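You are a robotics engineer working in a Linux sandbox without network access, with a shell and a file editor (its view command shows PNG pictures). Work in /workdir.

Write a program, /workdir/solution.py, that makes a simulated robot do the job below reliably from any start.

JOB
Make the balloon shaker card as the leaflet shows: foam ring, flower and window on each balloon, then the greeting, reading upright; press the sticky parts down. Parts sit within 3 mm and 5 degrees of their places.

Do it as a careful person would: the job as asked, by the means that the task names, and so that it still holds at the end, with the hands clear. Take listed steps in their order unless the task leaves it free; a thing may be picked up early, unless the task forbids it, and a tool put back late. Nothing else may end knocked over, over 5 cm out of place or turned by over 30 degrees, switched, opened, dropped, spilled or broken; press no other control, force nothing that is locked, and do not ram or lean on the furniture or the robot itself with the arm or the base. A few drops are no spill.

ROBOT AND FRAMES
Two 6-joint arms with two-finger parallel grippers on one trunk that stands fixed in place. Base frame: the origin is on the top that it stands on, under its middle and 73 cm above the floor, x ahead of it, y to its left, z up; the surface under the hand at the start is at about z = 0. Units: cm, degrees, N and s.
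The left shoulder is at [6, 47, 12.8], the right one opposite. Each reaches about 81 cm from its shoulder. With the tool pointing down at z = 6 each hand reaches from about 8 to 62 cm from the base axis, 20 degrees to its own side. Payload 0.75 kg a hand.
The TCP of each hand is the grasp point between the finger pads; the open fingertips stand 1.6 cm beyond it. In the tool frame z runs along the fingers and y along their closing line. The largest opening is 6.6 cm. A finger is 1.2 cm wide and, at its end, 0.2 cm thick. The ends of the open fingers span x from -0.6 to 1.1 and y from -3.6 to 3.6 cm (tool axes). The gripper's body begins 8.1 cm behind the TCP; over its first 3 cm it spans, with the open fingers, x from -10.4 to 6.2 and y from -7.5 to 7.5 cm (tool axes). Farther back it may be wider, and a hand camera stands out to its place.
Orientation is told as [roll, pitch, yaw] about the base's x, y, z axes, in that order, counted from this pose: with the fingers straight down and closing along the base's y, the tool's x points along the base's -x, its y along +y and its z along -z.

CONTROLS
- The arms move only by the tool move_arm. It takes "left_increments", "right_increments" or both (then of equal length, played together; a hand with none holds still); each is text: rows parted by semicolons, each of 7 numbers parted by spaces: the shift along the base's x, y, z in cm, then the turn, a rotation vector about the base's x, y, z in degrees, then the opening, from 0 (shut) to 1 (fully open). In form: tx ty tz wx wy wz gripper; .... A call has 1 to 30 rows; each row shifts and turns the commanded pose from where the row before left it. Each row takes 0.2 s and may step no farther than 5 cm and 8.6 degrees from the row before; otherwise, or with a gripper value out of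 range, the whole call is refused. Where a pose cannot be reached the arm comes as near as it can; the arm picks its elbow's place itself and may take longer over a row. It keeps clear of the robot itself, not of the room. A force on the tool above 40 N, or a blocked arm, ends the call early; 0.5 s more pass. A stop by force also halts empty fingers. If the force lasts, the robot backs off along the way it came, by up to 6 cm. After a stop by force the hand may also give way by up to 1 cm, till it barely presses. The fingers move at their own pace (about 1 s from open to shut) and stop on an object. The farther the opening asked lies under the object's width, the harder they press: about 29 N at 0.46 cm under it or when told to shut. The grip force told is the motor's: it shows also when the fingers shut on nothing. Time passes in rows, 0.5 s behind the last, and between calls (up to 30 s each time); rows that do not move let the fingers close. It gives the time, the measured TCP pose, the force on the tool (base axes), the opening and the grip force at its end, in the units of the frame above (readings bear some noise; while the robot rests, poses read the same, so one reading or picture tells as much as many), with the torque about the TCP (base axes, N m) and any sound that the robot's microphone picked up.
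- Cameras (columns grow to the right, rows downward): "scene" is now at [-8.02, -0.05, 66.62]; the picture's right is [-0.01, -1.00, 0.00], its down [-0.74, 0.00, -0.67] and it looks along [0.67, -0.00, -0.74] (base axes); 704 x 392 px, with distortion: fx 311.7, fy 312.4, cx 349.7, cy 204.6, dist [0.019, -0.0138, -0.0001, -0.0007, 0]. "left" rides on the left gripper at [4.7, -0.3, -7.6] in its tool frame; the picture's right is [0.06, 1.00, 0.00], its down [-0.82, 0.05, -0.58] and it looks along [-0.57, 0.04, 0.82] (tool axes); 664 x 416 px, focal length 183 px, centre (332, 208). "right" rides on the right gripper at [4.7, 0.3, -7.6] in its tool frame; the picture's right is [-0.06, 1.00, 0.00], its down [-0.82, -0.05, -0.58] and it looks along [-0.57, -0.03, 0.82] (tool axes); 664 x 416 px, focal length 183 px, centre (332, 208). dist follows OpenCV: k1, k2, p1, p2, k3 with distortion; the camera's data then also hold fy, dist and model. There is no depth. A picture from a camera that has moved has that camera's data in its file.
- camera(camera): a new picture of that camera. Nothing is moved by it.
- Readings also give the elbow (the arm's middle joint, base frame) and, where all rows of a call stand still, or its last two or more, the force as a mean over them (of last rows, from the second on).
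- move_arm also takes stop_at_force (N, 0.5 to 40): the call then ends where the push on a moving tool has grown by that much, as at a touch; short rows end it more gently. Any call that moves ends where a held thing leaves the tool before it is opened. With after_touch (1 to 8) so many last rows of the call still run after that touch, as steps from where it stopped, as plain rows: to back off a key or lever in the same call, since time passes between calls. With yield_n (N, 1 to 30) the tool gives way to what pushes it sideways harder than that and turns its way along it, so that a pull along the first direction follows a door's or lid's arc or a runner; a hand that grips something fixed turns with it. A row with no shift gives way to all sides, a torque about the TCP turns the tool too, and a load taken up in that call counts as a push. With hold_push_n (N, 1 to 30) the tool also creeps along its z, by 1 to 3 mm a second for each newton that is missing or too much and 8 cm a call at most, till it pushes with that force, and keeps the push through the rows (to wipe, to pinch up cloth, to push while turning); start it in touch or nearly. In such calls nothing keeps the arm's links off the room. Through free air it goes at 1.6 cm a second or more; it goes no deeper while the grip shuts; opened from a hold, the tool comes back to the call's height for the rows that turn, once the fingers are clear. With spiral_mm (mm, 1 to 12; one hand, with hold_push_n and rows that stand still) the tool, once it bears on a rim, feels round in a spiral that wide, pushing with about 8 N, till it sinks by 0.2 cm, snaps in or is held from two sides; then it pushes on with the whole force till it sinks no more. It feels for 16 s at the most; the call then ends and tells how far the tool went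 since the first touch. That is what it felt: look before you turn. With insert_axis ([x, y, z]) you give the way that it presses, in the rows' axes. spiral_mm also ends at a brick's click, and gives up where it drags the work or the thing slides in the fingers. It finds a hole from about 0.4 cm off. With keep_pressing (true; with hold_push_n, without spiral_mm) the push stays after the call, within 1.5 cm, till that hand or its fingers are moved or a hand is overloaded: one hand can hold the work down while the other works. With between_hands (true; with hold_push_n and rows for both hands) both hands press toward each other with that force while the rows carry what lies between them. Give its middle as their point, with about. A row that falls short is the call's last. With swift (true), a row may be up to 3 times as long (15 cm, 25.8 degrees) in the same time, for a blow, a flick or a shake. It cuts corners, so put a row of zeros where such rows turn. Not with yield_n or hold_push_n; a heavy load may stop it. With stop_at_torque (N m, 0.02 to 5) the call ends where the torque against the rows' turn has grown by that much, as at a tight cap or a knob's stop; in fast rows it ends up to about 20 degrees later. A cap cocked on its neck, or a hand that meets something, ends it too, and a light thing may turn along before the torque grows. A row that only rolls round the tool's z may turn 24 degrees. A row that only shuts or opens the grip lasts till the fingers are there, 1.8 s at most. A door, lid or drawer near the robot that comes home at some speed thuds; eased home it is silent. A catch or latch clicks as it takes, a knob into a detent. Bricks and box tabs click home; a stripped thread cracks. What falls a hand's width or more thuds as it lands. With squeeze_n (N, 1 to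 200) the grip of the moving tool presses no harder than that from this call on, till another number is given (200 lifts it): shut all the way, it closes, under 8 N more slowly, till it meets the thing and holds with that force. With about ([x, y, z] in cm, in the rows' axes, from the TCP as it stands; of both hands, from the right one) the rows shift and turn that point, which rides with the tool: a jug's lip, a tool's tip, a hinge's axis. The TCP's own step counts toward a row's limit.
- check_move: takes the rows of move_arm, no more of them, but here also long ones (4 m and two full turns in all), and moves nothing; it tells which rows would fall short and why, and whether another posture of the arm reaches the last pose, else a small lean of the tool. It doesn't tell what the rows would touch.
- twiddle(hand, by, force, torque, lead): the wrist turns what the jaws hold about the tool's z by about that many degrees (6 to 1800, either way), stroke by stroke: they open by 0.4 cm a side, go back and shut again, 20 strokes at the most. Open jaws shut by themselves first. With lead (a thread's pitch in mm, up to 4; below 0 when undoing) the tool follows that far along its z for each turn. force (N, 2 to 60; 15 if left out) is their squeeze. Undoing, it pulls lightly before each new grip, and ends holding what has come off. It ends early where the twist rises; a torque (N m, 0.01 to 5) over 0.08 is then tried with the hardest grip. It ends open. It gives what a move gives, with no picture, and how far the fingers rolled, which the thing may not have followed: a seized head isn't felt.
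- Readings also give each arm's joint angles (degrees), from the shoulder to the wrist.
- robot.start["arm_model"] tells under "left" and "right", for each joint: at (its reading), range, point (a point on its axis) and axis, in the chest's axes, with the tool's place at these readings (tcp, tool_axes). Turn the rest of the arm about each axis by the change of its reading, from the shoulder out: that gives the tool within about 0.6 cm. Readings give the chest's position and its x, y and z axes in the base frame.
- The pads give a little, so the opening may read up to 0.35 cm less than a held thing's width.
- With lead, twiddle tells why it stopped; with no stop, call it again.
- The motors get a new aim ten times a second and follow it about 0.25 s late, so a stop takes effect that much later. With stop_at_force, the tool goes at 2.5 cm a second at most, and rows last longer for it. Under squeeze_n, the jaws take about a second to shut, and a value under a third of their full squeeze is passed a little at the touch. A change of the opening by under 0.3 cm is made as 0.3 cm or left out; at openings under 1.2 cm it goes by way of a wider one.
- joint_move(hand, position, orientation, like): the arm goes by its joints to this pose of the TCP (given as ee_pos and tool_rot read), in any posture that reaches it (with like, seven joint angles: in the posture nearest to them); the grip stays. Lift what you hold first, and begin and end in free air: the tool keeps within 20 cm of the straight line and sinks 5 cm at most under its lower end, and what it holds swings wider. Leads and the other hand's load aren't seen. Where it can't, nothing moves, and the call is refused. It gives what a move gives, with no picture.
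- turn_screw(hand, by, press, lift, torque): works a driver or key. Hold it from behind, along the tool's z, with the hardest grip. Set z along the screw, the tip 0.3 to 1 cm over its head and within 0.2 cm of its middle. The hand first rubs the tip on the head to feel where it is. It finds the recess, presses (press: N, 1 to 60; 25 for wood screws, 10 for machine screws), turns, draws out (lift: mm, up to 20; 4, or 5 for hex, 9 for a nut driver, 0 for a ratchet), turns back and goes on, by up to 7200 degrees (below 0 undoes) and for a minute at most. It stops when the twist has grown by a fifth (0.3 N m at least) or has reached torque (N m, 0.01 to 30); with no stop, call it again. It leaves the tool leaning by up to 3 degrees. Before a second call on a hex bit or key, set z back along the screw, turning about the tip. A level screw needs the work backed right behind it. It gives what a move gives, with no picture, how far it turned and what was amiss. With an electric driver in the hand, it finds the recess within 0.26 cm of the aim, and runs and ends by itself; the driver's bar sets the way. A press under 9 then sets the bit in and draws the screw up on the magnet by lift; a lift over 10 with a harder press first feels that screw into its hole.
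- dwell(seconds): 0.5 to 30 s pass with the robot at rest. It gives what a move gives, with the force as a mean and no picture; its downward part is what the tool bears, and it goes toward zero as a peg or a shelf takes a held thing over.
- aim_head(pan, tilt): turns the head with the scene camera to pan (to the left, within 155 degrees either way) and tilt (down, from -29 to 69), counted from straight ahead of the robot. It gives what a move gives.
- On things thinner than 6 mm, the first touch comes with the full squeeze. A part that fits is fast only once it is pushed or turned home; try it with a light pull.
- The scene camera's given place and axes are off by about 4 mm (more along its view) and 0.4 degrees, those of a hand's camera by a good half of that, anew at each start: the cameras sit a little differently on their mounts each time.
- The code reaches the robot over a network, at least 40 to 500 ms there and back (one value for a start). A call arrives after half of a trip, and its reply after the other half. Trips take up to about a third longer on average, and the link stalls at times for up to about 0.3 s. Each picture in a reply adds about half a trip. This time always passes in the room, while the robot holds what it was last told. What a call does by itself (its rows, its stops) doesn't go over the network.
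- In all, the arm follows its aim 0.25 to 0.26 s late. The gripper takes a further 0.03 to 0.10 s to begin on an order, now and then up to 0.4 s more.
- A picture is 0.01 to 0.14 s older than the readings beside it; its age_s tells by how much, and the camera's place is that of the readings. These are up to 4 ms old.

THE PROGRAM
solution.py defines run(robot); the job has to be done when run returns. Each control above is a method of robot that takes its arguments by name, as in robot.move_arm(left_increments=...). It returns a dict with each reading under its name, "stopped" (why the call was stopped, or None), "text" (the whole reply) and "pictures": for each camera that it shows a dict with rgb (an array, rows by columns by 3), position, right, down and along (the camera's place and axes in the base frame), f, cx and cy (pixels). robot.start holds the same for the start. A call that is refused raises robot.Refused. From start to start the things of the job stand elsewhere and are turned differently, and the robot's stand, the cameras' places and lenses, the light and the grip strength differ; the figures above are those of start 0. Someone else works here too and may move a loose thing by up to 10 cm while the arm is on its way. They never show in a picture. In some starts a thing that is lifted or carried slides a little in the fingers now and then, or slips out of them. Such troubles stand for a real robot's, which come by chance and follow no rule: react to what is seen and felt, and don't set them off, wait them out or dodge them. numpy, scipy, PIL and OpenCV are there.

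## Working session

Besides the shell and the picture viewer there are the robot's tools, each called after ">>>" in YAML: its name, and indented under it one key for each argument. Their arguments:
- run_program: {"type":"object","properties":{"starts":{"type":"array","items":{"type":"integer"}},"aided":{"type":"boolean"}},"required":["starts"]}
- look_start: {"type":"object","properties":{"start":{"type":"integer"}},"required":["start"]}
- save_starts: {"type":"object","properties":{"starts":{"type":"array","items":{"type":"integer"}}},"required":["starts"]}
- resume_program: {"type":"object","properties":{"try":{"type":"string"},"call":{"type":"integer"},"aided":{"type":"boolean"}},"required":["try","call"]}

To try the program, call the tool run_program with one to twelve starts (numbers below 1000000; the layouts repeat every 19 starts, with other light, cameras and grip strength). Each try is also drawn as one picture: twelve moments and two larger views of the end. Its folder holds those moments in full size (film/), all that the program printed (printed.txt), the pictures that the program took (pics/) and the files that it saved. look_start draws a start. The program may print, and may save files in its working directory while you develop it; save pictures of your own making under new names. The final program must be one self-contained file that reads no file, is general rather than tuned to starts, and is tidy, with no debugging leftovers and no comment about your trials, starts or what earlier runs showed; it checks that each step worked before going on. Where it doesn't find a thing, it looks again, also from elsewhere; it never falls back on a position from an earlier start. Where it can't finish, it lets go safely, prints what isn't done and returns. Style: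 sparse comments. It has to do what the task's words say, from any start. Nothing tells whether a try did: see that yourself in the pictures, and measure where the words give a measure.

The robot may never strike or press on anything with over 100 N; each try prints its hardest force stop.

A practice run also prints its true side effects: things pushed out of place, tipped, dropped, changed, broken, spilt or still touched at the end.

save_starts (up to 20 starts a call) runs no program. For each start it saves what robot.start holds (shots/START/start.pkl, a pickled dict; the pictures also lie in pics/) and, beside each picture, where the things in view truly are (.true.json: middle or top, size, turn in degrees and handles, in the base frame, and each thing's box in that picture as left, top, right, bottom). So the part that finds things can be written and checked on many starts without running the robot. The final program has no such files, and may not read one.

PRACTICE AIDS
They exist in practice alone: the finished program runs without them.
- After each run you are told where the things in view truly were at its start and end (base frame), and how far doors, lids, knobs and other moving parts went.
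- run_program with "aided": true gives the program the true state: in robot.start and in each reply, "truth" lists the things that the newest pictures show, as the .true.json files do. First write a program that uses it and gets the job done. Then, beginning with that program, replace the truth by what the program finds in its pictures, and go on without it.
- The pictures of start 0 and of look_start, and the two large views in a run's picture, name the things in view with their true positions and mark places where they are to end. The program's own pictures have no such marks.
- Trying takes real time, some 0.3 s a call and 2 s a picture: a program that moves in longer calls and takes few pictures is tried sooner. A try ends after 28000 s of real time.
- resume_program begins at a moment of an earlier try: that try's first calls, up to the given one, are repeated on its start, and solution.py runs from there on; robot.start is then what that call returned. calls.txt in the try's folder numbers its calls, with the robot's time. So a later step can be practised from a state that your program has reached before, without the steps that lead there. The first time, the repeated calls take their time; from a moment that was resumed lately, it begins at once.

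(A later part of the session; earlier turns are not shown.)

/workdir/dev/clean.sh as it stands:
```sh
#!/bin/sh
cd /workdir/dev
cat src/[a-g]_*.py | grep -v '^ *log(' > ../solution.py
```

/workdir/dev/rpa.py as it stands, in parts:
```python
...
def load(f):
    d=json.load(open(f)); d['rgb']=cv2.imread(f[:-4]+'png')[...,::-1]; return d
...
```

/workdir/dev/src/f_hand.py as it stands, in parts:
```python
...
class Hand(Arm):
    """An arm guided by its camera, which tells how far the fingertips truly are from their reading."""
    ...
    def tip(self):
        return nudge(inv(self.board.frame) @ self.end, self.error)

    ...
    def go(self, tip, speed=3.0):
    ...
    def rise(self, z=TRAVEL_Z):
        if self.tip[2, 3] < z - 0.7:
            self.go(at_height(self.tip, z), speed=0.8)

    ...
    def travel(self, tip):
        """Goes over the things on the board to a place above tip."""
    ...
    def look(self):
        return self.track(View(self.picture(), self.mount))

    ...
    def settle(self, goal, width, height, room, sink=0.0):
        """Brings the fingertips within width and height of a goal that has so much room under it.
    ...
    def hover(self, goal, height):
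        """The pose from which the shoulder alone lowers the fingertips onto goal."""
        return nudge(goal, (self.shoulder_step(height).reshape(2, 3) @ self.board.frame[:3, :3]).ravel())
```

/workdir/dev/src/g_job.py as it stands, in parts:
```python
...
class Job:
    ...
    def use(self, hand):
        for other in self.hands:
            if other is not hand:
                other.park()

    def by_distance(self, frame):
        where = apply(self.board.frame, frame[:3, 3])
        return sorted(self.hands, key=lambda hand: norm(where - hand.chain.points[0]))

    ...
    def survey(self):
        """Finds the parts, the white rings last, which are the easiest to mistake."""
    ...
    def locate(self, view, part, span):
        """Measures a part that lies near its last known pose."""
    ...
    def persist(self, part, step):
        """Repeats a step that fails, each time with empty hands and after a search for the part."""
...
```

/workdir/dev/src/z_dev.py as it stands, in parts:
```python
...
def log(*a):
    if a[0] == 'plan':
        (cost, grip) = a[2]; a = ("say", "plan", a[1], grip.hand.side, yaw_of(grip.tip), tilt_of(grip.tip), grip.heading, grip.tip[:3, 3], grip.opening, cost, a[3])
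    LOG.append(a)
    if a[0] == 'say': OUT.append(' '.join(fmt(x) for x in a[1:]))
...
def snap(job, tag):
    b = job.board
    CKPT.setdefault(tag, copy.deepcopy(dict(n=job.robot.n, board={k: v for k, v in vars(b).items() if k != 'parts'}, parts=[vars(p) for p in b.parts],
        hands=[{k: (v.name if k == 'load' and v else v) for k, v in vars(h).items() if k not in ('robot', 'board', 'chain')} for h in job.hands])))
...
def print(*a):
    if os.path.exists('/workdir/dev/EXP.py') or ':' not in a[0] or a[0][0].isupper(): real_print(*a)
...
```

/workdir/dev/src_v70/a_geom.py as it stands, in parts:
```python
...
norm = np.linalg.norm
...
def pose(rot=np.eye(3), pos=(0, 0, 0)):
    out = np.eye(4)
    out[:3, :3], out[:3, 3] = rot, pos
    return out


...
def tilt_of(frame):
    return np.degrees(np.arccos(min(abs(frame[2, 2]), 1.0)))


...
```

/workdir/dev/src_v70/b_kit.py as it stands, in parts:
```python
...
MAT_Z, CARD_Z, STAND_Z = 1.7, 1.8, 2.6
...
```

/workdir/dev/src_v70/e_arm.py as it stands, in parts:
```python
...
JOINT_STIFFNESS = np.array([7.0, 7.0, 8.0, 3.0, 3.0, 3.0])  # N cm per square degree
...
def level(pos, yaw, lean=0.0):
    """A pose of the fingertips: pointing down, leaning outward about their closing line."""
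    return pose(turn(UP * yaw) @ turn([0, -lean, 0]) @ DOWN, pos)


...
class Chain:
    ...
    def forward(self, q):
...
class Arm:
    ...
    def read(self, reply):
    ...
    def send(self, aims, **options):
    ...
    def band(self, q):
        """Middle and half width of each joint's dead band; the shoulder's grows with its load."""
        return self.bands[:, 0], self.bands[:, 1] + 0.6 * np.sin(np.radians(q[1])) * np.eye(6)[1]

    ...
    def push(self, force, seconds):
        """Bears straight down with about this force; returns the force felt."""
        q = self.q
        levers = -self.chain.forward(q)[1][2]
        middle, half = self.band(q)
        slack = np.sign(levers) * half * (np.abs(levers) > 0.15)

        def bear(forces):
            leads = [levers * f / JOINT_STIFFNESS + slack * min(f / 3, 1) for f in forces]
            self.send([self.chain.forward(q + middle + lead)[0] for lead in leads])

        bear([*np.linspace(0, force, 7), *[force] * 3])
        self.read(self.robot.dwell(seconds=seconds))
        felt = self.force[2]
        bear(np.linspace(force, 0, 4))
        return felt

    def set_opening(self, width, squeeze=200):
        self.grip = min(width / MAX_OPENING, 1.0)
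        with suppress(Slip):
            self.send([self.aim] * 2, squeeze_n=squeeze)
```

```bash
cd /workdir/dev; cp EXP.py EXP_shear.off; cat > EXP.py <<'E'
exec(open('/workdir/dev/stucklib.py').read())
table = list(eval(open('/workdir/dev/VAR.txt').read()))
me = np.r_[robot.start['left_ee_pos'][:2], robot.start['right_ee_pos'][:2]]
k = int(np.argmin([norm(me - key) for key in table]))
job = Job(robot); job.survey()
P = {p.name: p for p in job.board.parts}
real_push = Hand.push
now = ['A']
def push(self, force, seconds):
    if now[0] != 'D':
        felt = real_push(self, *{'A': (14, 12), 'C': (5, 3), 'L': (2, 3)}[now[0]])
    else:
        q = self.q
        levers = -self.chain.forward(q)[1][2]
        middle, half = self.band(q)
        slack = np.sign(levers) * half * (np.abs(levers) > 0.15)
        def bear(forces):
            self.send([self.chain.forward(q + middle + levers * f / JOINT_STIFFNESS + slack * min(f / 3, 1))[0] for f in forces])
        bear([*np.linspace(0, 14, 7), *[14] * 3])
        self.read(self.robot.dwell(seconds=12)); felt = self.force[2]
        bear([*np.linspace(14, 0, 6), 0, 2, 4, *[5] * 16, *np.linspace(5, 0, 5)])
    log('say', 'felt', now[0], felt)
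    return 20
Hand.push = push
names = ['large ring', 'medium ring', 'small ring']
first = ['ADACAD'[(k + j) % 6] for j in range(3)]
second = ['DADLDA'[(k + j) % 6] for j in range(3)]
def shear(part, way, v):
    snap(job, f'shear {part.name} {robot.n}')
    hand = job.by_distance(part.pose)[0]
    opening = min(2 * part.half + 1.6, 6.6)
    off = way * (opening / 2 - part.half - 0.22)
    def goal(): return level(np.r_[part.pose[:2, 3] + [off, 0], CARD_Z + 0.22], -90 * hand.outward)
    job.use(hand); hand.travel(goal()); hand.go(hand.hover(goal(), 1.2), speed=1.5)
    hand.set_opening(opening)
    job.locate(hand.look(), part, 0.5)
    hand.settle(goal(), 0.07, 0.07, 0.2)
    job.locate(hand.look(), part, 0.4)
    p0, x0, out = part.pose[0, 3], hand.tip[0, 3], []
    contact = 2 * (part.half + way * (x0 - p0))
    f0 = hand.squeeze
    for depth in (0.1, 0.26, 0.42, 0.58):
        if contact - 2 * depth < 2 * part.half + (0 if len(out) and held else 2 * depth * 0 ): break
        hand.set_opening(contact - 2 * depth)
        held = hand.squeeze > 0.35
        out.append(f'{hand.squeeze:.1f}/{(contact - hand.width) / 2:.2f}/{way * (x0 - hand.tip[0, 3]):+.2f}')
        if len(out) > 1 and not held: break
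    hand.set_opening(opening); hand.rise(4.2)
    job.locate(hand.look(), part, 0.9)
    print(f'S{k} {v} {part.name[:3]}', ' '.join(out), f'moved {way * (part.pose[0, 3] - p0):.2f}')
for n, v in zip(names, first):
    now[0] = v
    job.persist(P[n], job.mount); job.persist(P[n], job.press)
for n, v in zip(names[::-1], first[::-1]):
    try: shear(P[n], -1, v + '1')
    except Trouble as t: print('Trouble', n, t)
for n, v in list(zip(names, second))[1:]:
    now[0] = v
    job.persist(P[n], job.press)
    try: shear(P[n], 1, v + '2')
    except Trouble as t: print('Trouble', n, t)
E
sed -i 's/ + (0 if len(out) and held else 2 \* depth \* 0 ): break/ + 0.02: break/' EXP.py; grep -n "0.02: break" EXP.py; python3 -m py_compile EXP.py
```

```text
43:        if contact - 2 * depth < 2 * part.half + 0.02: break
```

>>> run_program:
  starts: [0,1,2,3,4,5,6,7,8,9,10,11]
  aided: true

```text
start 0: the program ran to its end; ended at 493 s after 216 calls; force stops 0; side effects: none; picture: runs/075_start0/film.png
truly, at the start (base frame, cm): large sticky foam ring middle [33.5, 15.5, 2.9], turned -90.0 degrees; gold flower charm middle [25.5, 31.0, 2.8], turned -90.0 degrees; pink balloon window middle [33.5, -23.0, 2.7], turned -90.0 degrees; medium sticky foam ring middle [25.5, -14.5, 2.9], turned -90.0 degrees; purple flower charm middle [33.5, -30.0, 2.8], turned -90.0 degrees; teal balloon window middle [33.5, 24.0, 2.7], turned -90.0 degrees; small sticky foam ring middle [25.5, 23.0, 2.9], turned -90.0 degrees; red flower charm middle [33.5, 31.0, 2.8], turned -90.0 degrees; orange balloon window middle [33.5, -14.5, 2.7], turned -90.0 degrees; blue greeting strip middle [25.5, -25.7, 2.8], turned -90.0 degrees; printed balloon card middle [29.2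, 0.5, 1.8], turned -90.0 degrees; shaker card board middle [32.0, 0.5, 1.4], turned -90.0 degrees; shaker card leaflet middle [59.2, -0.8, 13.3], turned -82.0 degrees
truly, at the end (base frame, cm): large sticky foam ring middle [31.2, 5.8, 2.1], turned -90.0 degrees; gold flower charm middle [25.5, 31.0, 2.8], turned -90.0 degrees; pink balloon window middle [33.5, -23.0, 2.7], turned -90.0 degrees; medium sticky foam ring middle [32.2, -0.2, 2.1], turned -91.0 degrees; purple flower charm middle [33.5, -30.0, 2.8], turned -90.0 degrees; teal balloon window middle [33.5, 24.0, 2.7], turned -90.0 degrees; small sticky foam ring middle [30.8, -5.3, 2.1], turned -90.0 degrees; red flower charm middle [33.5, 31.0, 2.8], turned -90.0 degrees; orange balloon window middle [33.5, -14.5, 2.7], turned -90.0 degrees; blue greeting strip middle [25.5, -25.7, 2.8], turned -90.0 degrees; printed balloon card middle [29.2, 0.5, 1.8], turned -90.0 degrees; shaker card board middle [32.0, 0.5, 1.4], turned -90.0 degrees; yellow t-shirt middle [33.5, 51.6, 2.8], its own corners (two of the hem, then the upper outer ends) [[39.8, 49.8, 0.2], [36.9, 58.5, 0.2], [33.9, 61.2, 0.1], [37.9, 43.4, 0.1]], the middle of its top edge [23.5, 53.7, 0.2], 21% lying open; shaker card leaflet middle [59.2, -0.8, 13.3], turned -82.0 degrees
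S0 A1 sma 0.1/0.10/+0.15 0.2/0.24/+0.24 moved 0.01
S0 D1 med 0.5/0.12/+0.08 0.0/0.26/+0.06 moved 0.23
S0 A1 lar 0.2/0.07/+0.05 moved 0.00
S0 A2 med 0.1/0.11/+0.04 0.1/0.26/-0.01 moved 0.27
S0 D2 sma 1.1/0.07/+0.08 1.0/0.25/+0.28 1.8/0.37/+0.36 moved -0.01

start 1: the program ran to its end; ended at 490 s after 226 calls; force stops 0; side effects: none; picture: runs/075_start1/film.png
truly, at the start (base frame, cm): large sticky foam ring middle [33.5, 15.5, 2.9], turned -90.0 degrees; gold flower charm middle [25.5, 31.0, 2.8], turned -90.0 degrees; pink balloon window middle [33.5, -23.0, 2.7], turned -90.0 degrees; medium sticky foam ring middle [25.5, -14.5, 2.9], turned -90.0 degrees; purple flower charm middle [33.5, -30.0, 2.8], turned -90.0 degrees; teal balloon window middle [33.5, 24.0, 2.7], turned -90.0 degrees; small sticky foam ring middle [25.5, 23.0, 2.9], turned -90.0 degrees; red flower charm middle [33.5, 31.0, 2.8], turned -90.0 degrees; orange balloon window middle [33.5, -14.5, 2.7], turned -90.0 degrees; blue greeting strip middle [25.5, -25.7, 2.8], turned -90.0 degrees; printed balloon card middle [29.2, 0.5, 1.8], turned -90.0 degrees; shaker card board middle [32.0, 0.5, 1.4], turned -90.0 degrees; shaker card leaflet middle [58.3, -4.8, 13.3], turned -83.0 degrees
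truly, at the end (base frame, cm): large sticky foam ring middle [31.2, 5.8, 2.1], turned -91.0 degrees; gold flower charm middle [25.5, 31.0, 2.8], turned -90.0 degrees; pink balloon window middle [33.5, -23.0, 2.7], turned -90.0 degrees; medium sticky foam ring middle [32.0, -0.1, 2.1], turned -89.0 degrees; purple flower charm middle [33.5, -30.0, 2.8], turned -90.0 degrees; teal balloon window middle [33.5, 24.0, 2.7], turned -90.0 degrees; small sticky foam ring middle [30.5, -5.3, 2.1], turned -89.0 degrees; red flower charm middle [33.5, 31.0, 2.8], turned -90.0 degrees; orange balloon window middle [33.5, -14.5, 2.7], turned -90.0 degrees; blue greeting strip middle [25.5, -25.7, 2.8], turned -90.0 degrees; printed balloon card middle [29.2, 0.5, 1.8], turned -90.0 degrees; shaker card board middle [32.0, 0.5, 1.4], turned -90.0 degrees; yellow t-shirt middle [33.5, 51.6, 2.8], its own corners (two of the hem, then the upper outer ends) [[39.8, 49.8, 0.2], [36.9, 58.5, 0.2], [33.9, 61.2, 0.1], [37.9, 43.4, 0.1]], the middle of its top edge [23.5, 53.7, 0.2], 21% lying open; shaker card leaflet middle [58.3, -4.8, 13.3], turned -83.0 degrees
S1 C1 sma 0.4/0.07/+0.02 0.4/0.27/+0.21 0.1/0.42/+0.12 moved 0.29
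S1 A1 med 0.1/0.10/+0.10 0.2/0.24/+0.23 moved 0.03
S1 D1 lar 1.0/0.07/+0.09 0.9/0.26/+0.27 moved 0.00
S1 D2 med 0.2/0.11/+0.01 0.6/0.25/+0.16 0.1/0.40/+0.32 moved 0.07
S1 L2 sma 0.0/0.10/+0.09 0.8/0.24/+0.21 1.7/0.42/+0.38 1.5/0.54/+0.51 moved 0.01

start 2: the program ran to its end; ended at 534 s after 234 calls; force stops 0; side effects: none; picture: runs/075_start2/film.png
truly, at the start (base frame, cm): large sticky foam ring middle [33.5, 15.5, 2.9], turned -90.0 degrees; gold flower charm middle [25.5, 31.0, 2.8], turned -90.0 degrees; pink balloon window middle [33.5, -23.0, 2.7], turned -90.0 degrees; medium sticky foam ring middle [25.5, -14.5, 2.9], turned -90.0 degrees; purple flower charm middle [33.5, -30.0, 2.8], turned -90.0 degrees; teal balloon window middle [33.5, 24.0, 2.7], turned -90.0 degrees; small sticky foam ring middle [25.5, 23.0, 2.9], turned -90.0 degrees; red flower charm middle [33.5, 31.0, 2.8], turned -90.0 degrees; orange balloon window middle [33.5, -14.5, 2.7], turned -90.0 degrees; blue greeting strip middle [25.5, -25.7, 2.8], turned -90.0 degrees; printed balloon card middle [29.2, 0.5, 1.8], turned -90.0 degrees; shaker card board middle [32.0, 0.5, 1.4], turned -90.0 degrees; shaker card leaflet middle [59.0, 8.0, 13.3], turned -82.0 degrees
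truly, at the end (base frame, cm): large sticky foam ring middle [31.2, 5.8, 2.1], turned -90.0 degrees; gold flower charm middle [25.5, 31.0, 2.8], turned -90.0 degrees; pink balloon window middle [33.5, -23.0, 2.7], turned -90.0 degrees; medium sticky foam ring middle [32.2, -0.1, 2.1], turned -90.0 degrees; purple flower charm middle [33.5, -30.0, 2.8], turned -90.0 degrees; teal balloon window middle [33.5, 24.0, 2.7], turned -90.0 degrees; small sticky foam ring middle [30.7, -5.3, 2.1], turned -90.0 degrees; red flower charm middle [33.5, 31.0, 2.8], turned -90.0 degrees; orange balloon window middle [33.5, -14.5, 2.7], turned -90.0 degrees; blue greeting strip middle [25.5, -25.7, 2.8], turned -90.0 degrees; printed balloon card middle [29.2, 0.5, 1.8], turned -90.0 degrees; shaker card board middle [32.0, 0.5, 1.4], turned -90.0 degrees; yellow t-shirt middle [33.5, 51.6, 2.8], its own corners (two of the hem, then the upper outer ends) [[39.8, 49.8, 0.2], [36.9, 58.5, 0.2], [33.9, 61.2, 0.1], [37.9, 43.4, 0.1]], the middle of its top edge [23.5, 53.7, 0.2], 21% lying open; shaker card leaflet middle [59.0, 8.0, 13.3], turned -82.0 degrees
S2 A1 sma 0.1/0.11/+0.01 0.2/0.26/-0.03 moved 0.28
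S2 C1 med 1.5/0.07/+0.10 1.3/0.24/+0.25 1.6/0.41/+0.42 moved -0.02
S2 A1 lar 1.0/0.08/+0.12 moved -0.00
S2 L2 med 0.9/0.09/+0.03 0.7/0.22/+0.15 0.6/0.40/+0.31 moved 0.04
S2 D2 sma 0.3/0.10/+0.07 0.1/0.25/+0.06 moved 0.20

start 3: the program ran to its end; ended at 507 s after 235 calls; force stops 0; side effects: none; picture: runs/075_start3/film.png
truly, at the start (base frame, cm): large sticky foam ring middle [33.5, 5.5, 2.9], turned -90.0 degrees; gold flower charm middle [25.5, 21.0, 2.8], turned -90.0 degrees; pink balloon window middle [33.5, -33.0, 2.7], turned -90.0 degrees; medium sticky foam ring middle [25.5, -24.5, 2.9], turned -90.0 degrees; purple flower charm middle [33.5, -40.0, 2.8], turned -90.0 degrees; teal balloon window middle [33.5, 14.0, 2.7], turned -90.0 degrees; small sticky foam ring middle [25.5, 13.0, 2.9], turned -90.0 degrees; red flower charm middle [33.5, 21.0, 2.8], turned -90.0 degrees; orange balloon window middle [33.5, -24.5, 2.7], turned -90.0 degrees; blue greeting strip middle [25.5, -35.7, 2.8], turned -90.0 degrees; yellow t-shirt middle [33.5, 41.6, 2.8], its own corners (two of the hem, then the upper outer ends) [[39.8, 39.8, 0.2], [36.9, 48.5, 0.2], [33.9, 51.2, 0.1], [37.9, 33.4, 0.1]], the middle of its top edge [23.5, 43.7, 0.2], 21% lying open; printed balloon card middle [29.2, -9.5, 1.8], turned -90.0 degrees; shaker card board middle [32.0, -9.5, 1.4], turned -90.0 degrees; die sandwich leaflet middle [60.8, 78.6, 13.3], turned -90.0 degrees; shaker card leaflet middle [59.2, -4.3, 13.3], turned -93.0 degrees
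truly, at the end (base frame, cm): large sticky foam ring middle [31.3, -4.3, 2.1], turned -90.0 degrees; gold flower charm middle [25.5, 21.0, 2.8], turned -90.0 degrees; pink balloon window middle [33.5, -33.0, 2.7], turned -90.0 degrees; medium sticky foam ring middle [32.2, -10.3, 2.1], turned -90.0 degrees; purple flower charm middle [33.5, -40.0, 2.8], turned -90.0 degrees; teal balloon window middle [33.5, 14.0, 2.7], turned -90.0 degrees; small sticky foam ring middle [30.5, -15.4, 2.1], turned -89.0 degrees; red flower charm middle [33.5, 21.0, 2.8], turned -90.0 degrees; orange balloon window middle [33.5, -24.5, 2.7], turned -90.0 degrees; blue greeting strip middle [25.5, -35.7, 2.8], turned -90.0 degrees; printed balloon card middle [29.2, -9.5, 1.8], turned -90.0 degrees; shaker card board middle [32.0, -9.5, 1.4], turned -90.0 degrees; yellow t-shirt middle [33.5, 41.6, 2.8], its own corners (two of the hem, then the upper outer ends) [[39.8, 39.8, 0.2], [36.9, 48.5, 0.2], [33.9, 51.2, 0.1], [37.9, 33.4, 0.1]], the middle of its top edge [23.5, 43.7, 0.2], 21% lying open; shaker card leaflet middle [59.2, -4.3, 13.3], turned -93.0 degrees
S3 D1 sma 0.0/0.13/-0.01 0.0/0.28/+0.04 moved 0.27
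S3 A1 med 0.6/0.11/+0.06 0.7/0.24/+0.23 1.5/0.40/+0.38 moved 0.02
S3 C1 lar 0.0/0.09/+0.07 0.2/0.24/+0.22 moved -0.01
S3 D2 med 0.1/0.12/+0.06 0.7/0.25/+0.19 1.7/0.38/+0.33 moved 0.06
S3 A2 sma 0.5/0.11/+0.13 1.4/0.24/+0.26 3.1/0.36/+0.39 2.3/0.52/+0.56 moved -0.01

start 4: the program ran to its end; ended at 523 s after 223 calls; force stops 0; side effects: none; picture: runs/075_start4/film.png
truly, at the start (base frame, cm): large sticky foam ring middle [33.5, 10.5, 2.9], turned -90.0 degrees; gold flower charm middle [25.5, 26.0, 2.8], turned -90.0 degrees; pink balloon window middle [33.5, -28.0, 2.7], turned -90.0 degrees; medium sticky foam ring middle [25.5, -19.5, 2.9], turned -90.0 degrees; purple flower charm middle [33.5, -35.0, 2.8], turned -90.0 degrees; teal balloon window middle [33.5, 19.0, 2.7], turned -90.0 degrees; small sticky foam ring middle [25.5, 18.0, 2.9], turned -90.0 degrees; red flower charm middle [33.5, 26.0, 2.8], turned -90.0 degrees; orange balloon window middle [33.5, -19.5, 2.7], turned -90.0 degrees; blue greeting strip middle [25.5, -30.7, 2.8], turned -90.0 degrees; printed balloon card middle [29.2, -4.5, 1.8], turned -90.0 degrees; shaker card board middle [32.0, -4.5, 1.4], turned -90.0 degrees; shaker card leaflet middle [57.6, -2.0, 13.3], turned -94.0 degrees
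truly, at the end (base frame, cm): large sticky foam ring middle [31.3, 0.8, 2.1], turned -92.0 degrees; gold flower charm middle [25.5, 26.0, 2.8], turned -90.0 degrees; pink balloon window middle [33.5, -28.0, 2.7], turned -90.0 degrees; medium sticky foam ring middle [32.1, -5.1, 2.1], turned -90.0 degrees; purple flower charm middle [33.5, -35.0, 2.8], turned -90.0 degrees; teal balloon window middle [33.5, 19.0, 2.7], turned -90.0 degrees; small sticky foam ring middle [30.6, -10.2, 2.1], turned -92.0 degrees; red flower charm middle [33.5, 26.0, 2.8], turned -90.0 degrees; orange balloon window middle [33.5, -19.5, 2.7], turned -90.0 degrees; blue greeting strip middle [25.5, -30.7, 2.8], turned -90.0 degrees; printed balloon card middle [29.2, -4.5, 1.8], turned -90.0 degrees; shaker card board middle [32.0, -4.5, 1.4], turned -90.0 degrees; yellow t-shirt middle [33.5, 46.6, 2.8], its own corners (two of the hem, then the upper outer ends) [[39.8, 44.8, 0.2], [36.9, 53.5, 0.2], [33.9, 56.2, 0.1], [37.9, 38.4, 0.1]], the middle of its top edge [23.5, 48.7, 0.2], 21% lying open; shaker card leaflet middle [57.6, -2.0, 13.3], turned -94.0 degrees
S4 A1 sma 0.1/0.09/+0.08 0.1/0.24/+0.05 moved 0.18
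S4 D1 med 0.1/0.12/+0.05 0.1/0.27/+0.04 moved 0.15
S4 A1 lar 0.2/0.09/+0.03 moved 0.06
S4 A2 med 0.0/0.09/+0.05 0.6/0.24/+0.20 0.1/0.44/+0.23 moved 0.22
S4 D2 sma 1.1/0.07/+0.06 1.0/0.25/+0.24 1.8/0.36/+0.35 moved -0.01

start 5: the program ran to its end; ended at 479 s after 215 calls; force stops 0; side effects: none; picture: runs/075_start5/film.png
truly, at the start (base frame, cm): large sticky foam ring middle [33.5, 10.5, 2.9], turned -90.0 degrees; gold flower charm middle [25.5, 26.0, 2.8], turned -90.0 degrees; pink balloon window middle [33.5, -28.0, 2.7], turned -90.0 degrees; medium sticky foam ring middle [25.5, -19.5, 2.9], turned -90.0 degrees; purple flower charm middle [33.5, -35.0, 2.8], turned -90.0 degrees; teal balloon window middle [33.5, 19.0, 2.7], turned -90.0 degrees; small sticky foam ring middle [25.5, 18.0, 2.9], turned -90.0 degrees; red flower charm middle [33.5, 26.0, 2.8], turned -90.0 degrees; orange balloon window middle [33.5, -19.5, 2.7], turned -90.0 degrees; blue greeting strip middle [25.5, -30.7, 2.8], turned -90.0 degrees; printed balloon card middle [29.2, -4.5, 1.8], turned -90.0 degrees; shaker card board middle [32.0, -4.5, 1.4], turned -90.0 degrees; shaker card leaflet middle [59.9, -2.3, 13.3], turned -94.0 degrees
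truly, at the end (base frame, cm): large sticky foam ring middle [31.3, 0.9, 2.1], turned -90.0 degrees; gold flower charm middle [25.5, 26.0, 2.8], turned -90.0 degrees; pink balloon window middle [33.5, -28.0, 2.7], turned -90.0 degrees; medium sticky foam ring middle [32.0, -5.1, 2.1], turned -89.0 degrees; purple flower charm middle [33.5, -35.0, 2.8], turned -90.0 degrees; teal balloon window middle [33.5, 19.0, 2.7], turned -90.0 degrees; small sticky foam ring middle [30.4, -10.2, 2.1], turned -88.0 degrees; red flower charm middle [33.5, 26.0, 2.8], turned -90.0 degrees; orange balloon window middle [33.5, -19.5, 2.7], turned -90.0 degrees; blue greeting strip middle [25.5, -30.7, 2.8], turned -90.0 degrees; printed balloon card middle [29.2, -4.5, 1.8], turned -90.0 degrees; shaker card board middle [32.0, -4.5, 1.4], turned -90.0 degrees; yellow t-shirt middle [33.5, 46.6, 2.8], its own corners (two of the hem, then the upper outer ends) [[39.8, 44.8, 0.2], [36.9, 53.5, 0.2], [33.9, 56.2, 0.1], [37.9, 38.4, 0.1]], the middle of its top edge [23.5, 48.7, 0.2], 21% lying open; shaker card leaflet middle [59.9, -2.3, 13.3], turned -94.0 degrees
S5 D1 sma 0.5/0.08/+0.06 1.5/0.27/+0.23 1.8/0.38/+0.34 0.0/0.58/+0.17 moved 0.40
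S5 A1 med 0.0/0.09/+0.06 0.0/0.24/+0.04 moved 0.20
S5 D1 lar 0.2/0.11/+0.14 moved -0.01
S5 D2 med 0.6/0.08/+0.04 0.0/0.26/+0.23 moved 0.03
S5 A2 sma 0.8/0.07/+0.06 1.9/0.26/+0.22 1.7/0.37/+0.35 moved 0.01

start 6: the program ran to its end; ended at 506 s after 224 calls; force stops 0; side effects: none; picture: runs/075_start6/film.png
truly, at the start (base frame, cm): large sticky foam ring middle [33.5, 15.5, 2.9], turned -90.0 degrees; gold flower charm middle [25.5, 31.0, 2.8], turned -90.0 degrees; pink balloon window middle [33.5, -23.0, 2.7], turned -90.0 degrees; medium sticky foam ring middle [25.5, -14.5, 2.9], turned -90.0 degrees; purple flower charm middle [33.5, -30.0, 2.8], turned -90.0 degrees; teal balloon window middle [33.5, 24.0, 2.7], turned -90.0 degrees; small sticky foam ring middle [25.5, 23.0, 2.9], turned -90.0 degrees; red flower charm middle [33.5, 31.0, 2.8], turned -90.0 degrees; orange balloon window middle [33.5, -14.5, 2.7], turned -90.0 degrees; blue greeting strip middle [25.5, -25.7, 2.8], turned -90.0 degrees; printed balloon card middle [29.2, 0.5, 1.8], turned -90.0 degrees; shaker card board middle [32.0, 0.5, 1.4], turned -90.0 degrees; shaker card leaflet middle [60.3, -2.6, 13.3], turned -92.0 degrees; yellow t-shirt middle [33.5, 51.6, 2.8], its own corners (two of the hem, then the upper outer ends) [[39.8, 49.8, 0.2], [36.9, 58.5, 0.2], [33.9, 61.2, 0.1], [37.9, 43.4, 0.1]], the middle of its top edge [23.5, 53.7, 0.2], 21% lying open
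truly, at the end (base frame, cm): large sticky foam ring middle [31.2, 5.8, 2.1], turned -90.0 degrees; gold flower charm middle [25.5, 31.0, 2.8], turned -90.0 degrees; pink balloon window middle [33.5, -23.0, 2.7], turned -90.0 degrees; medium sticky foam ring middle [32.2, -0.1, 2.1], turned -90.0 degrees; purple flower charm middle [33.5, -30.0, 2.8], turned -90.0 degrees; teal balloon window middle [33.5, 24.0, 2.7], turned -90.0 degrees; small sticky foam ring middle [30.6, -5.3, 2.1], turned -91.0 degrees; red flower charm middle [33.5, 31.0, 2.8], turned -90.0 degrees; orange balloon window middle [33.5, -14.5, 2.7], turned -90.0 degrees; blue greeting strip middle [25.5, -25.7, 2.8], turned -90.0 degrees; printed balloon card middle [29.2, 0.5, 1.8], turned -90.0 degrees; shaker card board middle [32.0, 0.5, 1.4], turned -90.0 degrees; yellow t-shirt middle [33.5, 51.6, 2.8], its own corners (two of the hem, then the upper outer ends) [[39.8, 49.8, 0.2], [36.9, 58.5, 0.2], [33.9, 61.2, 0.1], [37.9, 43.4, 0.1]], the middle of its top edge [23.5, 53.7, 0.2], 21% lying open; shaker card leaflet middle [60.3, -2.6, 13.3], turned -92.0 degrees
S6 A1 sma 0.1/0.11/+0.11 0.0/0.27/+0.12 moved 0.16
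S6 D1 med 0.6/0.10/+0.10 0.7/0.24/+0.25 1.3/0.42/+0.39 1.8/0.54/+0.54 moved -0.00
S6 A1 lar 0.0/0.09/+0.09 moved 0.00
S6 A2 med 0.5/0.11/+0.05 0.2/0.25/+0.17 moved 0.06
S6 D2 sma 0.0/0.09/+0.05 0.0/0.23/+0.18 moved 0.07

start 7: the program ran to its end; ended at 567 s after 229 calls; force stops 0; side effects: none; picture: runs/075_start7/film.png
truly, at the start (base frame, cm): large sticky foam ring middle [33.5, 15.5, 2.9], turned -90.0 degrees; gold flower charm middle [25.5, 31.0, 2.8], turned -90.0 degrees; pink balloon window middle [33.5, -23.0, 2.7], turned -90.0 degrees; medium sticky foam ring middle [25.5, -14.5, 2.9], turned -90.0 degrees; purple flower charm middle [33.5, -30.0, 2.8], turned -90.0 degrees; teal balloon window middle [33.5, 24.0, 2.7], turned -90.0 degrees; small sticky foam ring middle [25.5, 23.0, 2.9], turned -90.0 degrees; red flower charm middle [33.5, 31.0, 2.8], turned -90.0 degrees; orange balloon window middle [33.5, -14.5, 2.7], turned -90.0 degrees; blue greeting strip middle [25.5, -25.7, 2.8], turned -90.0 degrees; printed balloon card middle [29.2, 0.5, 1.8], turned -90.0 degrees; shaker card board middle [32.0, 0.5, 1.4], turned -90.0 degrees; shaker card leaflet middle [59.3, 6.3, 13.3], turned -91.0 degrees
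truly, at the end (base frame, cm): large sticky foam ring middle [31.3, 5.9, 2.1], turned -90.0 degrees; gold flower charm middle [25.5, 31.0, 2.8], turned -90.0 degrees; pink balloon window middle [33.5, -23.0, 2.7], turned -90.0 degrees; medium sticky foam ring middle [32.2, -0.1, 2.1], turned -90.0 degrees; purple flower charm middle [33.5, -30.0, 2.8], turned -90.0 degrees; teal balloon window middle [33.5, 24.0, 2.7], turned -90.0 degrees; small sticky foam ring middle [30.6, -5.3, 2.1], turned -92.0 degrees; red flower charm middle [33.5, 31.0, 2.8], turned -90.0 degrees; orange balloon window middle [33.5, -14.5, 2.7], turned -90.0 degrees; blue greeting strip middle [25.5, -25.7, 2.8], turned -90.0 degrees; printed balloon card middle [29.2, 0.5, 1.8], turned -90.0 degrees; shaker card board middle [32.0, 0.5, 1.4], turned -90.0 degrees; yellow t-shirt middle [33.5, 51.6, 2.8], its own corners (two of the hem, then the upper outer ends) [[39.8, 49.8, 0.2], [36.9, 58.5, 0.2], [33.9, 61.2, 0.1], [37.9, 43.4, 0.1]], the middle of its top edge [23.5, 53.7, 0.2], 21% lying open; shaker card leaflet middle [59.3, 6.3, 13.3], turned -91.0 degrees
S7 C1 sma 0.7/0.10/+0.11 0.1/0.26/+0.10 moved 0.17
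S7 A1 med 0.3/0.12/+0.12 0.3/0.25/+0.26 moved -0.01
S7 D1 lar 1.0/0.07/+0.08 moved -0.00
S7 D2 med 0.3/0.09/-0.05 0.2/0.23/+0.09 moved 0.06
S7 L2 sma 0.2/0.09/+0.05 0.8/0.22/+0.21 0.9/0.41/+0.39 1.3/0.55/+0.49 moved 0.02

start 8: the program ran to its end; ended at 476 s after 227 calls; force stops 0; side effects: none; picture: runs/075_start8/film.png
truly, at the start (base frame, cm): large sticky foam ring middle [33.5, 10.5, 2.9], turned -90.0 degrees; gold flower charm middle [25.5, 26.0, 2.8], turned -90.0 degrees; pink balloon window middle [33.5, -28.0, 2.7], turned -90.0 degrees; medium sticky foam ring middle [25.5, -19.5, 2.9], turned -90.0 degrees; purple flower charm middle [33.5, -35.0, 2.8], turned -90.0 degrees; teal balloon window middle [33.5, 19.0, 2.7], turned -90.0 degrees; small sticky foam ring middle [25.5, 18.0, 2.9], turned -90.0 degrees; red flower charm middle [33.5, 26.0, 2.8], turned -90.0 degrees; orange balloon window middle [33.5, -19.5, 2.7], turned -90.0 degrees; blue greeting strip middle [25.5, -30.7, 2.8], turned -90.0 degrees; printed balloon card middle [29.2, -4.5, 1.8], turned -90.0 degrees; shaker card board middle [32.0, -4.5, 1.4], turned -90.0 degrees; shaker card leaflet middle [59.0, -6.6, 13.3], turned -97.0 degrees
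truly, at the end (base frame, cm): large sticky foam ring middle [31.3, 0.8, 2.1], turned -90.0 degrees; gold flower charm middle [25.5, 26.0, 2.8], turned -90.0 degrees; pink balloon window middle [33.5, -28.0, 2.7], turned -90.0 degrees; medium sticky foam ring middle [32.0, -5.2, 2.1], turned -90.0 degrees; purple flower charm middle [33.5, -35.0, 2.8], turned -90.0 degrees; teal balloon window middle [33.5, 19.0, 2.7], turned -90.0 degrees; small sticky foam ring middle [30.5, -10.5, 2.1], turned -92.0 degrees; red flower charm middle [33.5, 26.0, 2.8], turned -90.0 degrees; orange balloon window middle [33.5, -19.5, 2.7], turned -90.0 degrees; blue greeting strip middle [25.5, -30.7, 2.8], turned -90.0 degrees; printed balloon card middle [29.2, -4.5, 1.8], turned -90.0 degrees; shaker card board middle [32.0, -4.5, 1.4], turned -90.0 degrees; yellow t-shirt middle [33.5, 46.6, 2.8], its own corners (two of the hem, then the upper outer ends) [[39.8, 44.8, 0.2], [36.9, 53.5, 0.2], [33.9, 56.2, 0.1], [37.9, 38.4, 0.1]], the middle of its top edge [23.5, 48.7, 0.2], 21% lying open; shaker card leaflet middle [59.0, -6.6, 13.3], turned -97.0 degrees
S8 A1 sma 0.5/0.08/+0.06 0.8/0.22/+0.21 0.0/0.43/+0.17 moved 0.28
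S8 C1 med 0.1/0.09/+0.05 1.1/0.27/+0.23 0.1/0.41/+0.19 moved 0.22
S8 A1 lar 0.2/0.07/+0.04 1.0/0.24/+0.23 moved -0.00
S8 L2 med 0.3/0.09/+0.05 0.4/0.23/+0.18 1.7/0.40/+0.36 moved 0.04
S8 D2 sma 0.0/0.07/+0.05 1.1/0.27/+0.25 1.3/0.39/+0.36 2.0/0.54/+0.52 moved 0.01

start 9: the program ran to its end; ended at 508 s after 232 calls; force stops 0; side effects: none; picture: runs/075_start9/film.png
truly, at the start (base frame, cm): large sticky foam ring middle [33.5, 15.5, 2.9], turned -90.0 degrees; gold flower charm middle [25.5, 31.0, 2.8], turned -90.0 degrees; pink balloon window middle [33.5, -23.0, 2.7], turned -90.0 degrees; medium sticky foam ring middle [25.5, -14.5, 2.9], turned -90.0 degrees; purple flower charm middle [33.5, -30.0, 2.8], turned -90.0 degrees; teal balloon window middle [33.5, 24.0, 2.7], turned -90.0 degrees; small sticky foam ring middle [25.5, 23.0, 2.9], turned -90.0 degrees; red flower charm middle [33.5, 31.0, 2.8], turned -90.0 degrees; orange balloon window middle [33.5, -14.5, 2.7], turned -90.0 degrees; blue greeting strip middle [25.5, -25.7, 2.8], turned -90.0 degrees; printed balloon card middle [29.2, 0.5, 1.8], turned -90.0 degrees; shaker card board middle [32.0, 0.5, 1.4], turned -90.0 degrees; shaker card leaflet middle [59.8, 0.6, 13.3], turned -85.0 degrees
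truly, at the end (base frame, cm): large sticky foam ring middle [31.3, 5.8, 2.1], turned -92.0 degrees; gold flower charm middle [25.5, 31.0, 2.8], turned -90.0 degrees; pink balloon window middle [33.5, -23.0, 2.7], turned -90.0 degrees; medium sticky foam ring middle [32.2, -0.1, 2.1], turned -90.0 degrees; purple flower charm middle [33.5, -30.0, 2.8], turned -90.0 degrees; teal balloon window middle [33.5, 24.0, 2.7], turned -90.0 degrees; small sticky foam ring middle [30.7, -5.3, 2.1], turned -90.0 degrees; red flower charm middle [33.5, 31.0, 2.8], turned -90.0 degrees; orange balloon window middle [33.5, -14.5, 2.7], turned -90.0 degrees; blue greeting strip middle [25.5, -25.7, 2.8], turned -90.0 degrees; printed balloon card middle [29.2, 0.5, 1.8], turned -90.0 degrees; shaker card board middle [32.0, 0.5, 1.4], turned -90.0 degrees; yellow t-shirt middle [33.5, 51.6, 2.8], its own corners (two of the hem, then the upper outer ends) [[39.8, 49.8, 0.2], [36.9, 58.5, 0.2], [33.9, 61.2, 0.1], [37.9, 43.4, 0.1]], the middle of its top edge [23.5, 53.7, 0.2], 21% lying open; shaker card leaflet middle [59.8, 0.6, 13.3], turned -85.0 degrees
S9 D1 sma 0.2/0.07/+0.05 1.1/0.25/+0.23 1.0/0.38/+0.33 moved 0.01
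S9 A1 med 0.1/0.07/+0.01 0.0/0.27/+0.22 moved 0.01
S9 C1 lar 1.1/0.09/+0.11 1.6/0.22/+0.25 moved -0.01
S9 D2 med 0.8/0.11/+0.02 1.3/0.23/+0.16 1.3/0.41/+0.32 moved 0.07
S9 A2 sma 0.3/0.10/+0.08 0.4/0.24/+0.20 0.9/0.41/+0.38 moved 0.03

start 10: the program ran to its end; ended at 515 s after 226 calls; force stops 0; side effects: none; picture: runs/075_start10/film.png
truly, at the start (base frame, cm): large sticky foam ring middle [33.5, 10.5, 2.9], turned -90.0 degrees; gold flower charm middle [25.5, 26.0, 2.8], turned -90.0 degrees; pink balloon window middle [33.5, -28.0, 2.7], turned -90.0 degrees; medium sticky foam ring middle [25.5, -19.5, 2.9], turned -90.0 degrees; purple flower charm middle [33.5, -35.0, 2.8], turned -90.0 degrees; teal balloon window middle [33.5, 19.0, 2.7], turned -90.0 degrees; small sticky foam ring middle [25.5, 18.0, 2.9], turned -90.0 degrees; red flower charm middle [33.5, 26.0, 2.8], turned -90.0 degrees; orange balloon window middle [33.5, -19.5, 2.7], turned -90.0 degrees; blue greeting strip middle [25.5, -30.7, 2.8], turned -90.0 degrees; printed balloon card middle [29.2, -4.5, 1.8], turned -90.0 degrees; shaker card board middle [32.0, -4.5, 1.4], turned -90.0 degrees; shaker card leaflet middle [60.1, 2.3, 13.3], turned -93.0 degrees
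truly, at the end (base frame, cm): large sticky foam ring middle [31.2, 0.9, 2.1], turned -90.0 degrees; gold flower charm middle [25.5, 26.0, 2.8], turned -90.0 degrees; pink balloon window middle [33.5, -28.0, 2.7], turned -90.0 degrees; medium sticky foam ring middle [32.0, -5.2, 2.1], turned -89.0 degrees; purple flower charm middle [33.5, -35.0, 2.8], turned -90.0 degrees; teal balloon window middle [33.5, 19.0, 2.7], turned -90.0 degrees; small sticky foam ring middle [30.5, -10.3, 2.1], turned -91.0 degrees; red flower charm middle [33.5, 26.0, 2.8], turned -90.0 degrees; orange balloon window middle [33.5, -19.5, 2.7], turned -90.0 degrees; blue greeting strip middle [25.5, -30.7, 2.8], turned -90.0 degrees; printed balloon card middle [29.2, -4.5, 1.8], turned -90.0 degrees; shaker card board middle [32.0, -4.5, 1.4], turned -90.0 degrees; yellow t-shirt middle [33.5, 46.6, 2.8], its own corners (two of the hem, then the upper outer ends) [[39.8, 44.8, 0.2], [36.9, 53.5, 0.2], [33.9, 56.2, 0.1], [37.9, 38.4, 0.1]], the middle of its top edge [23.5, 48.7, 0.2], 21% lying open; shaker card leaflet middle [60.1, 2.3, 13.3], turned -93.0 degrees
S10 A1 sma 0.2/0.11/+0.05 0.9/0.24/+0.21 0.0/0.44/+0.14 moved 0.35
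S10 D1 med 0.4/0.12/+0.05 0.1/0.25/+0.08 moved 0.23
S10 A1 lar 0.5/0.09/+0.12 moved -0.02
S10 A2 med 0.5/0.07/+0.00 1.5/0.27/+0.20 1.7/0.38/+0.33 moved 0.04
S10 D2 sma 0.4/0.09/+0.03 0.9/0.22/+0.13 2.1/0.40/+0.34 moved 0.03

start 11: the program ran to its end; ended at 542 s after 233 calls; force stops 0; side effects: none; picture: runs/075_start11/film.png
truly, at the start (base frame, cm): large sticky foam ring middle [33.5, 15.5, 2.9], turned -90.0 degrees; gold flower charm middle [25.5, 31.0, 2.8], turned -90.0 degrees; pink balloon window middle [33.5, -23.0, 2.7], turned -90.0 degrees; medium sticky foam ring middle [25.5, -14.5, 2.9], turned -90.0 degrees; purple flower charm middle [33.5, -30.0, 2.8], turned -90.0 degrees; teal balloon window middle [33.5, 24.0, 2.7], turned -90.0 degrees; small sticky foam ring middle [25.5, 23.0, 2.9], turned -90.0 degrees; red flower charm middle [33.5, 31.0, 2.8], turned -90.0 degrees; orange balloon window middle [33.5, -14.5, 2.7], turned -90.0 degrees; blue greeting strip middle [25.5, -25.7, 2.8], turned -90.0 degrees; printed balloon card middle [29.2, 0.5, 1.8], turned -90.0 degrees; shaker card board middle [32.0, 0.5, 1.4], turned -90.0 degrees; shaker card leaflet middle [59.3, -5.4, 13.3], turned -95.0 degrees
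truly, at the end (base frame, cm): large sticky foam ring middle [31.2, 5.8, 2.1], turned -92.0 degrees; gold flower charm middle [25.5, 31.0, 2.8], turned -90.0 degrees; pink balloon window middle [33.5, -23.0, 2.7], turned -90.0 degrees; medium sticky foam ring middle [31.9, -0.2, 2.1], turned -90.0 degrees; purple flower charm middle [33.5, -30.0, 2.8], turned -90.0 degrees; teal balloon window middle [33.5, 24.0, 2.7], turned -90.0 degrees; small sticky foam ring middle [30.5, -5.2, 2.1], turned -90.0 degrees; red flower charm middle [33.5, 31.0, 2.8], turned -90.0 degrees; orange balloon window middle [33.5, -14.5, 2.7], turned -90.0 degrees; blue greeting strip middle [25.5, -25.7, 2.8], turned -90.0 degrees; printed balloon card middle [29.2, 0.5, 1.8], turned -90.0 degrees; shaker card board middle [32.0, 0.5, 1.4], turned -90.0 degrees; yellow t-shirt middle [33.5, 51.6, 2.8], its own corners (two of the hem, then the upper outer ends) [[39.8, 49.8, 0.2], [36.9, 58.5, 0.2], [33.9, 61.2, 0.1], [37.9, 43.4, 0.1]], the middle of its top edge [23.5, 53.7, 0.2], 21% lying open; shaker card leaflet middle [59.3, -5.4, 13.3], turned -95.0 degrees
S11 D1 sma 0.3/0.12/+0.10 0.7/0.25/+0.22 0.0/0.41/+0.18 moved 0.22
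S11 A1 med 1.3/0.10/+0.09 1.2/0.24/+0.25 0.0/0.44/+0.09 moved 0.37
S11 D1 lar 0.2/0.10/+0.10 0.0/0.25/+0.28 moved 0.01
S11 D2 med 0.6/0.11/+0.04 1.1/0.25/+0.16 1.3/0.38/+0.31 moved 0.06
S11 A2 sma 0.3/0.10/+0.09 0.6/0.24/+0.26 1.5/0.42/+0.42 1.7/0.55/+0.52 moved -0.00
```

```bash
cd /workdir/dev; grep -v settle ../runs/073_start1/say.txt | tail -40 | cut -c1-150; python3 - <<'E'
import pickle, numpy as np
np.set_printoptions(precision=2, suppress=True, linewidth=220)
exec(open('/workdir/dev/src/a_geom.py').read())
class Grip: pass
L = pickle.load(open('/workdir/runs/073_start1/log.pkl','rb'))
idx=[i for i,l in enumerate(L) if l[0]=='say' and l[1]=='TROUBLE']
for a in idx[:3]:
    j=max(i for i,l in enumerate(L[:a]) if l[0]=='say' and l[1]=='closed')
    print('-----')
    for l in L[j-2:a+1]:
        if l[0]=='move':
            r=l[3]; s=l[1]; print('move',s,np.array(r[s+'_ee_pos']),r[s+'_gripper_width'],r[s+'_finger_force'],r['stopped'])
        elif l[0]=='pre':
            t=[t for t in l[6] or [] if 'medium' in t['name']]
            print('   truth',[(x['centre'],x['tilt']) for x in t])
        elif l[0]=='look': print('   tip',l[2][:3,3], tilt_of(l[2]))
        elif l[0]=='say': print('  ',l[1:])
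E
```

```text
TROUBLE medium ring it has slipped from the fingers
== search medium ring 212
search medium ring [ 0.17 -0.59  2.9 ] 0.61 [ 0.2  -0.62  1.8 ]
plan medium ring left -67.50 0.00 0.17 [0.   0.   0.15] 6.00 0.00 1
closed 4.52
peel False 0.00
TROUBLE medium ring it has slipped from the fingers
== search medium ring 235
search medium ring [ 0.15 -0.81  3.29] 0.62 [ 0.   -0.67  1.8 ]
plan medium ring left -67.50 0.00 0.01 [0.   0.   0.15] 6.00 0.00 1
closed 4.51
peel False 0.00
TROUBLE medium ring it has slipped from the fingers
== search medium ring 258
search medium ring [ 0.09 -0.57  3.01] 0.67 [ 0.04 -0.47  1.8 ]
plan medium ring left -67.50 0.00 -0.01 [0.   0.   0.15] 6.00 0.00 1
closed 4.52
peel False 0.00
TROUBLE medium ring it has slipped from the fingers
== search medium ring 282
search medium ring [ 0.16 -0.77  3.05] 0.62 [ 0.15 -0.75  1.81]
plan medium ring left -67.50 0.00 -0.00 [0.   0.   0.15] 6.00 0.00 1
closed 4.52
peel False 0.00
TROUBLE medium ring it has slipped from the fingers
== search medium ring 307
search medium ring [ 0.21 -0.81  3.08] 0.67 [ 0.18 -0.73  1.8 ]
plan medium ring left -67.50 0.00 -0.00 [0.   0.   0.15] 6.00 0.00 1
closed 4.52
peel False 0.00
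TROUBLE medium ring it has slipped from the fingers
Traceback (most recent call last):
  File "solution.py", line 1532, in run
    exec(open('/workdir/dev/EXP.py').read(), {**globals(), 'robot': robot})
    ~~~~^^^^^^^^^^^^^^^^^^^^^^^^^^^^^^^^^^^^^^^^^^^^^^^^^^^^^^^^^^^^^^^^^^^
  File "<string>", line 40, in <module>
  File "solution.py", line 1315, in persist
    raise Trouble(f"the {part.name} could not be mounted")
<run_path>.Trouble: the medium ring could not be mounted

-----
   ('  settle', array([-0.  , -0.07, -0.  , -0.43,  0.46, -0.01]), np.float64(0.09302134600396617))
move right [ 25.94 -14.66   4.39] 4.49 1.6 stopped in row 2 (right hand): the held thing left the tool; the commanded pose is now the measured one
   ('closed', 4.49)
move right [ 25.86 -14.8    7.19] 4.49 2.5 None
   truth [([25.5, -14.3, 5.5], 3)]
   tip [ -6.62 -15.12   5.66] 0.15332959871968496
move right [32.53 -0.83  7.35] 4.49 2.2 None
move right [32.64 -0.8   7.43] 3.91 11.9 None
   truth [([32.3, -0.3, 5.8], 3)]
   tip [ 0.11 -1.12  5.9 ] 0.4804404675584327
move right [32.68 -0.68  7.44] 3.77 0.0 stopped in row 1 (right hand): the held thing left the tool; the commanded pose is now the measured one
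   truth [([32.3, -0.3, 2.1], 0)]
   tip [ 0.22 -0.91  5.85] 0.38211989592105944
   ('TROUBLE', 'medium ring', 'it has slipped from the fingers')
-----
   ('  settle', array([-0.  , -0.07,  0.  ,  0.12, -0.26, -0.08]), np.float64(-0.007638595892704547))
move left [32.21 -0.84  3.67] 4.56 1.5 stopped in row 2 (left hand): the held thing left the tool; the commanded pose is now the measured one
   ('closed', 4.56)
move left [32.24 -0.84  3.77] 3.82 7.7 None
move left [32.21 -0.82  3.69] 3.84 10.5 None
move left [32.21 -0.82  3.69] 3.82 10.2 None
move left [32.19 -0.93  4.51] 3.84 10.4 None
   truth [([32.2, -0.6, 3.0], 0)]
   tip [ 0.14 -0.98  2.92] 0.6721242169213212
   ('peel', False, 0.0)
move left [32.09 -0.47  4.57] 3.84 9.9 None
move left [32.08 -0.5   4.64] 3.84 0.1 None
   truth [([32.2, -0.1, 2.1], 0)]
   tip [ 0.13 -0.51  3.08] 0.11506003261367151
   ('TROUBLE', 'medium ring', 'it has slipped from the fingers')
-----
   ('  settle', array([ 0.02, -0.07, -0.  ,  0.03, -0.08,  0.2 ]), np.float64(0.04162498407702331))
move left [32.14 -0.54  3.63] 4.52 1.0 None
   ('closed', 4.52)
move left [32.19 -0.65  3.62] 3.84 11.6 None
move left [32.21 -0.56  3.6 ] 3.81 10.7 None
move left [32.21 -0.55  3.61] 3.81 10.3 None
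move left [32.19 -0.57  4.73] 3.81 10.0 None
   truth [([32.2, -0.1, 3.2], 0)]
   tip [ 0.16 -0.66  3.14] 0.6759877456809573
   ('peel', False, 0.0)
move left [31.95 -0.62  4.93] 3.81 10.8 None
move left [32.04 -0.73  4.94] 3.79 0.2 None
   truth [([32.0, -0.1, 2.1], 0)]
   tip [ 0.08 -0.73  3.34] 0.21207060398539118
   ('TROUBLE', 'medium ring', 'it has slipped from the fingers')
```

```bash
cd /workdir/dev; mv EXP.py EXP_fine.off; python3 - <<'E'
p='/workdir/dev/src/e_arm.py'
s=open(p).read()
old='''        """Bears straight down with about this force; returns the force felt."""'''
new='''        """Bears straight down with about this force and then lightly, free of drag; returns the force felt."""'''
assert old in s; s=s.replace(old,new)
old='''        bear(np.linspace(force, 0, 4))
'''
new='''        bear(force * np.interp(range(30), [0, 5, 6, 9, 25, 29], [1, 0, 0, 0.35, 0.35, 0]))
'''
assert old in s; s=s.replace(old,new)
open(p,'w').write(s)
E
./clean.sh; python3 lint.py; awk 'length>120' ../solution.py; python3 -m py_compile ../solution.py; grep -n "open(\|log(\|pickle\|/workdir" ../solution.py; wc -l ../solution.py; diff clean_v70.py ../solution.py
```

```text
128:    logs = np.log(rgb + 10)
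340:    return np.log((rgb[..., 2] + 10) / (rgb[..., 0] + 10))
344:    return np.log(np.clip(rgb.mean(-1), 100, 220))
1369 ../solution.py
781c781
<         """Bears straight down with about this force; returns the force felt."""
---
>         """Bears straight down with about this force and then lightly, free of drag; returns the force felt."""
794c794
<         bear(np.linspace(force, 0, 4))
---
>         bear(force * np.interp(range(30), [0, 5, 6, 9, 25, 29], [1, 0, 0, 0.35, 0.35, 0]))
955c955
<         They may end lower by sink.
---
>         They may end lower by sink, and stay where they are if they touch down within it.
967c967
<             elif off:
---
>             elif off and not (there and sink):
1037a1038,1042
>     def compromise(self, part):
>         """Half the offset of a window that lies on its ring, since the ring may come along when it is moved."""
>         offset = (part.pose - self.board.home(part))[:3, 3] * [1, 1, 0]
>         return offset / 2 * (part.kind == "window" and norm(offset) < 0.5)
> 
1217,1218c1222,1223
<     def place(self, part, grip):
<         """Lets a part go from just above its place, so that nothing sticks before it has been checked."""
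---
>     def place(self, part, grip, offset):
>         """Lets a part go from just above its place plus offset, so that nothing sticks before it is checked."""
1226c1231
<             tip[:3, 3] += home[:3, 3] - (tip @ hand.held)[:3, 3]
---
>             tip[:3, 3] += home[:3, 3] + offset - (tip @ hand.held)[:3, 3]
1244c1249,1251
<             if norm(miss[:2]) < 0.13 and abs(miss[5]) < 2.5:
---
>             landed = miss[2] > RELEASE_GAP - 0.08
>             # Lifting a sticky part that has touched down would pull at what lies under it.
>             if (norm(miss[:2]) < 0.13 and abs(miss[5]) < 2.5) or (landed and part.sticky):
1245a1253,1254
>             if landed:
>                 hand.trim(hand.shoulder_step(RELEASE_GAP), SHOULDER, free=False)
1289c1298
<         for allowed in (1, 1) if part.stuck else (0.8, 0.85, 0.95, 0.95):
---
>         for allowed in (1, 1) if part.stuck else (0.85, 0.9, 0.95, 0.95):
1295a1305
>             offset = self.compromise(part)
1297c1307
<             self.place(part, grip)
---
>             self.place(part, grip, offset)
```

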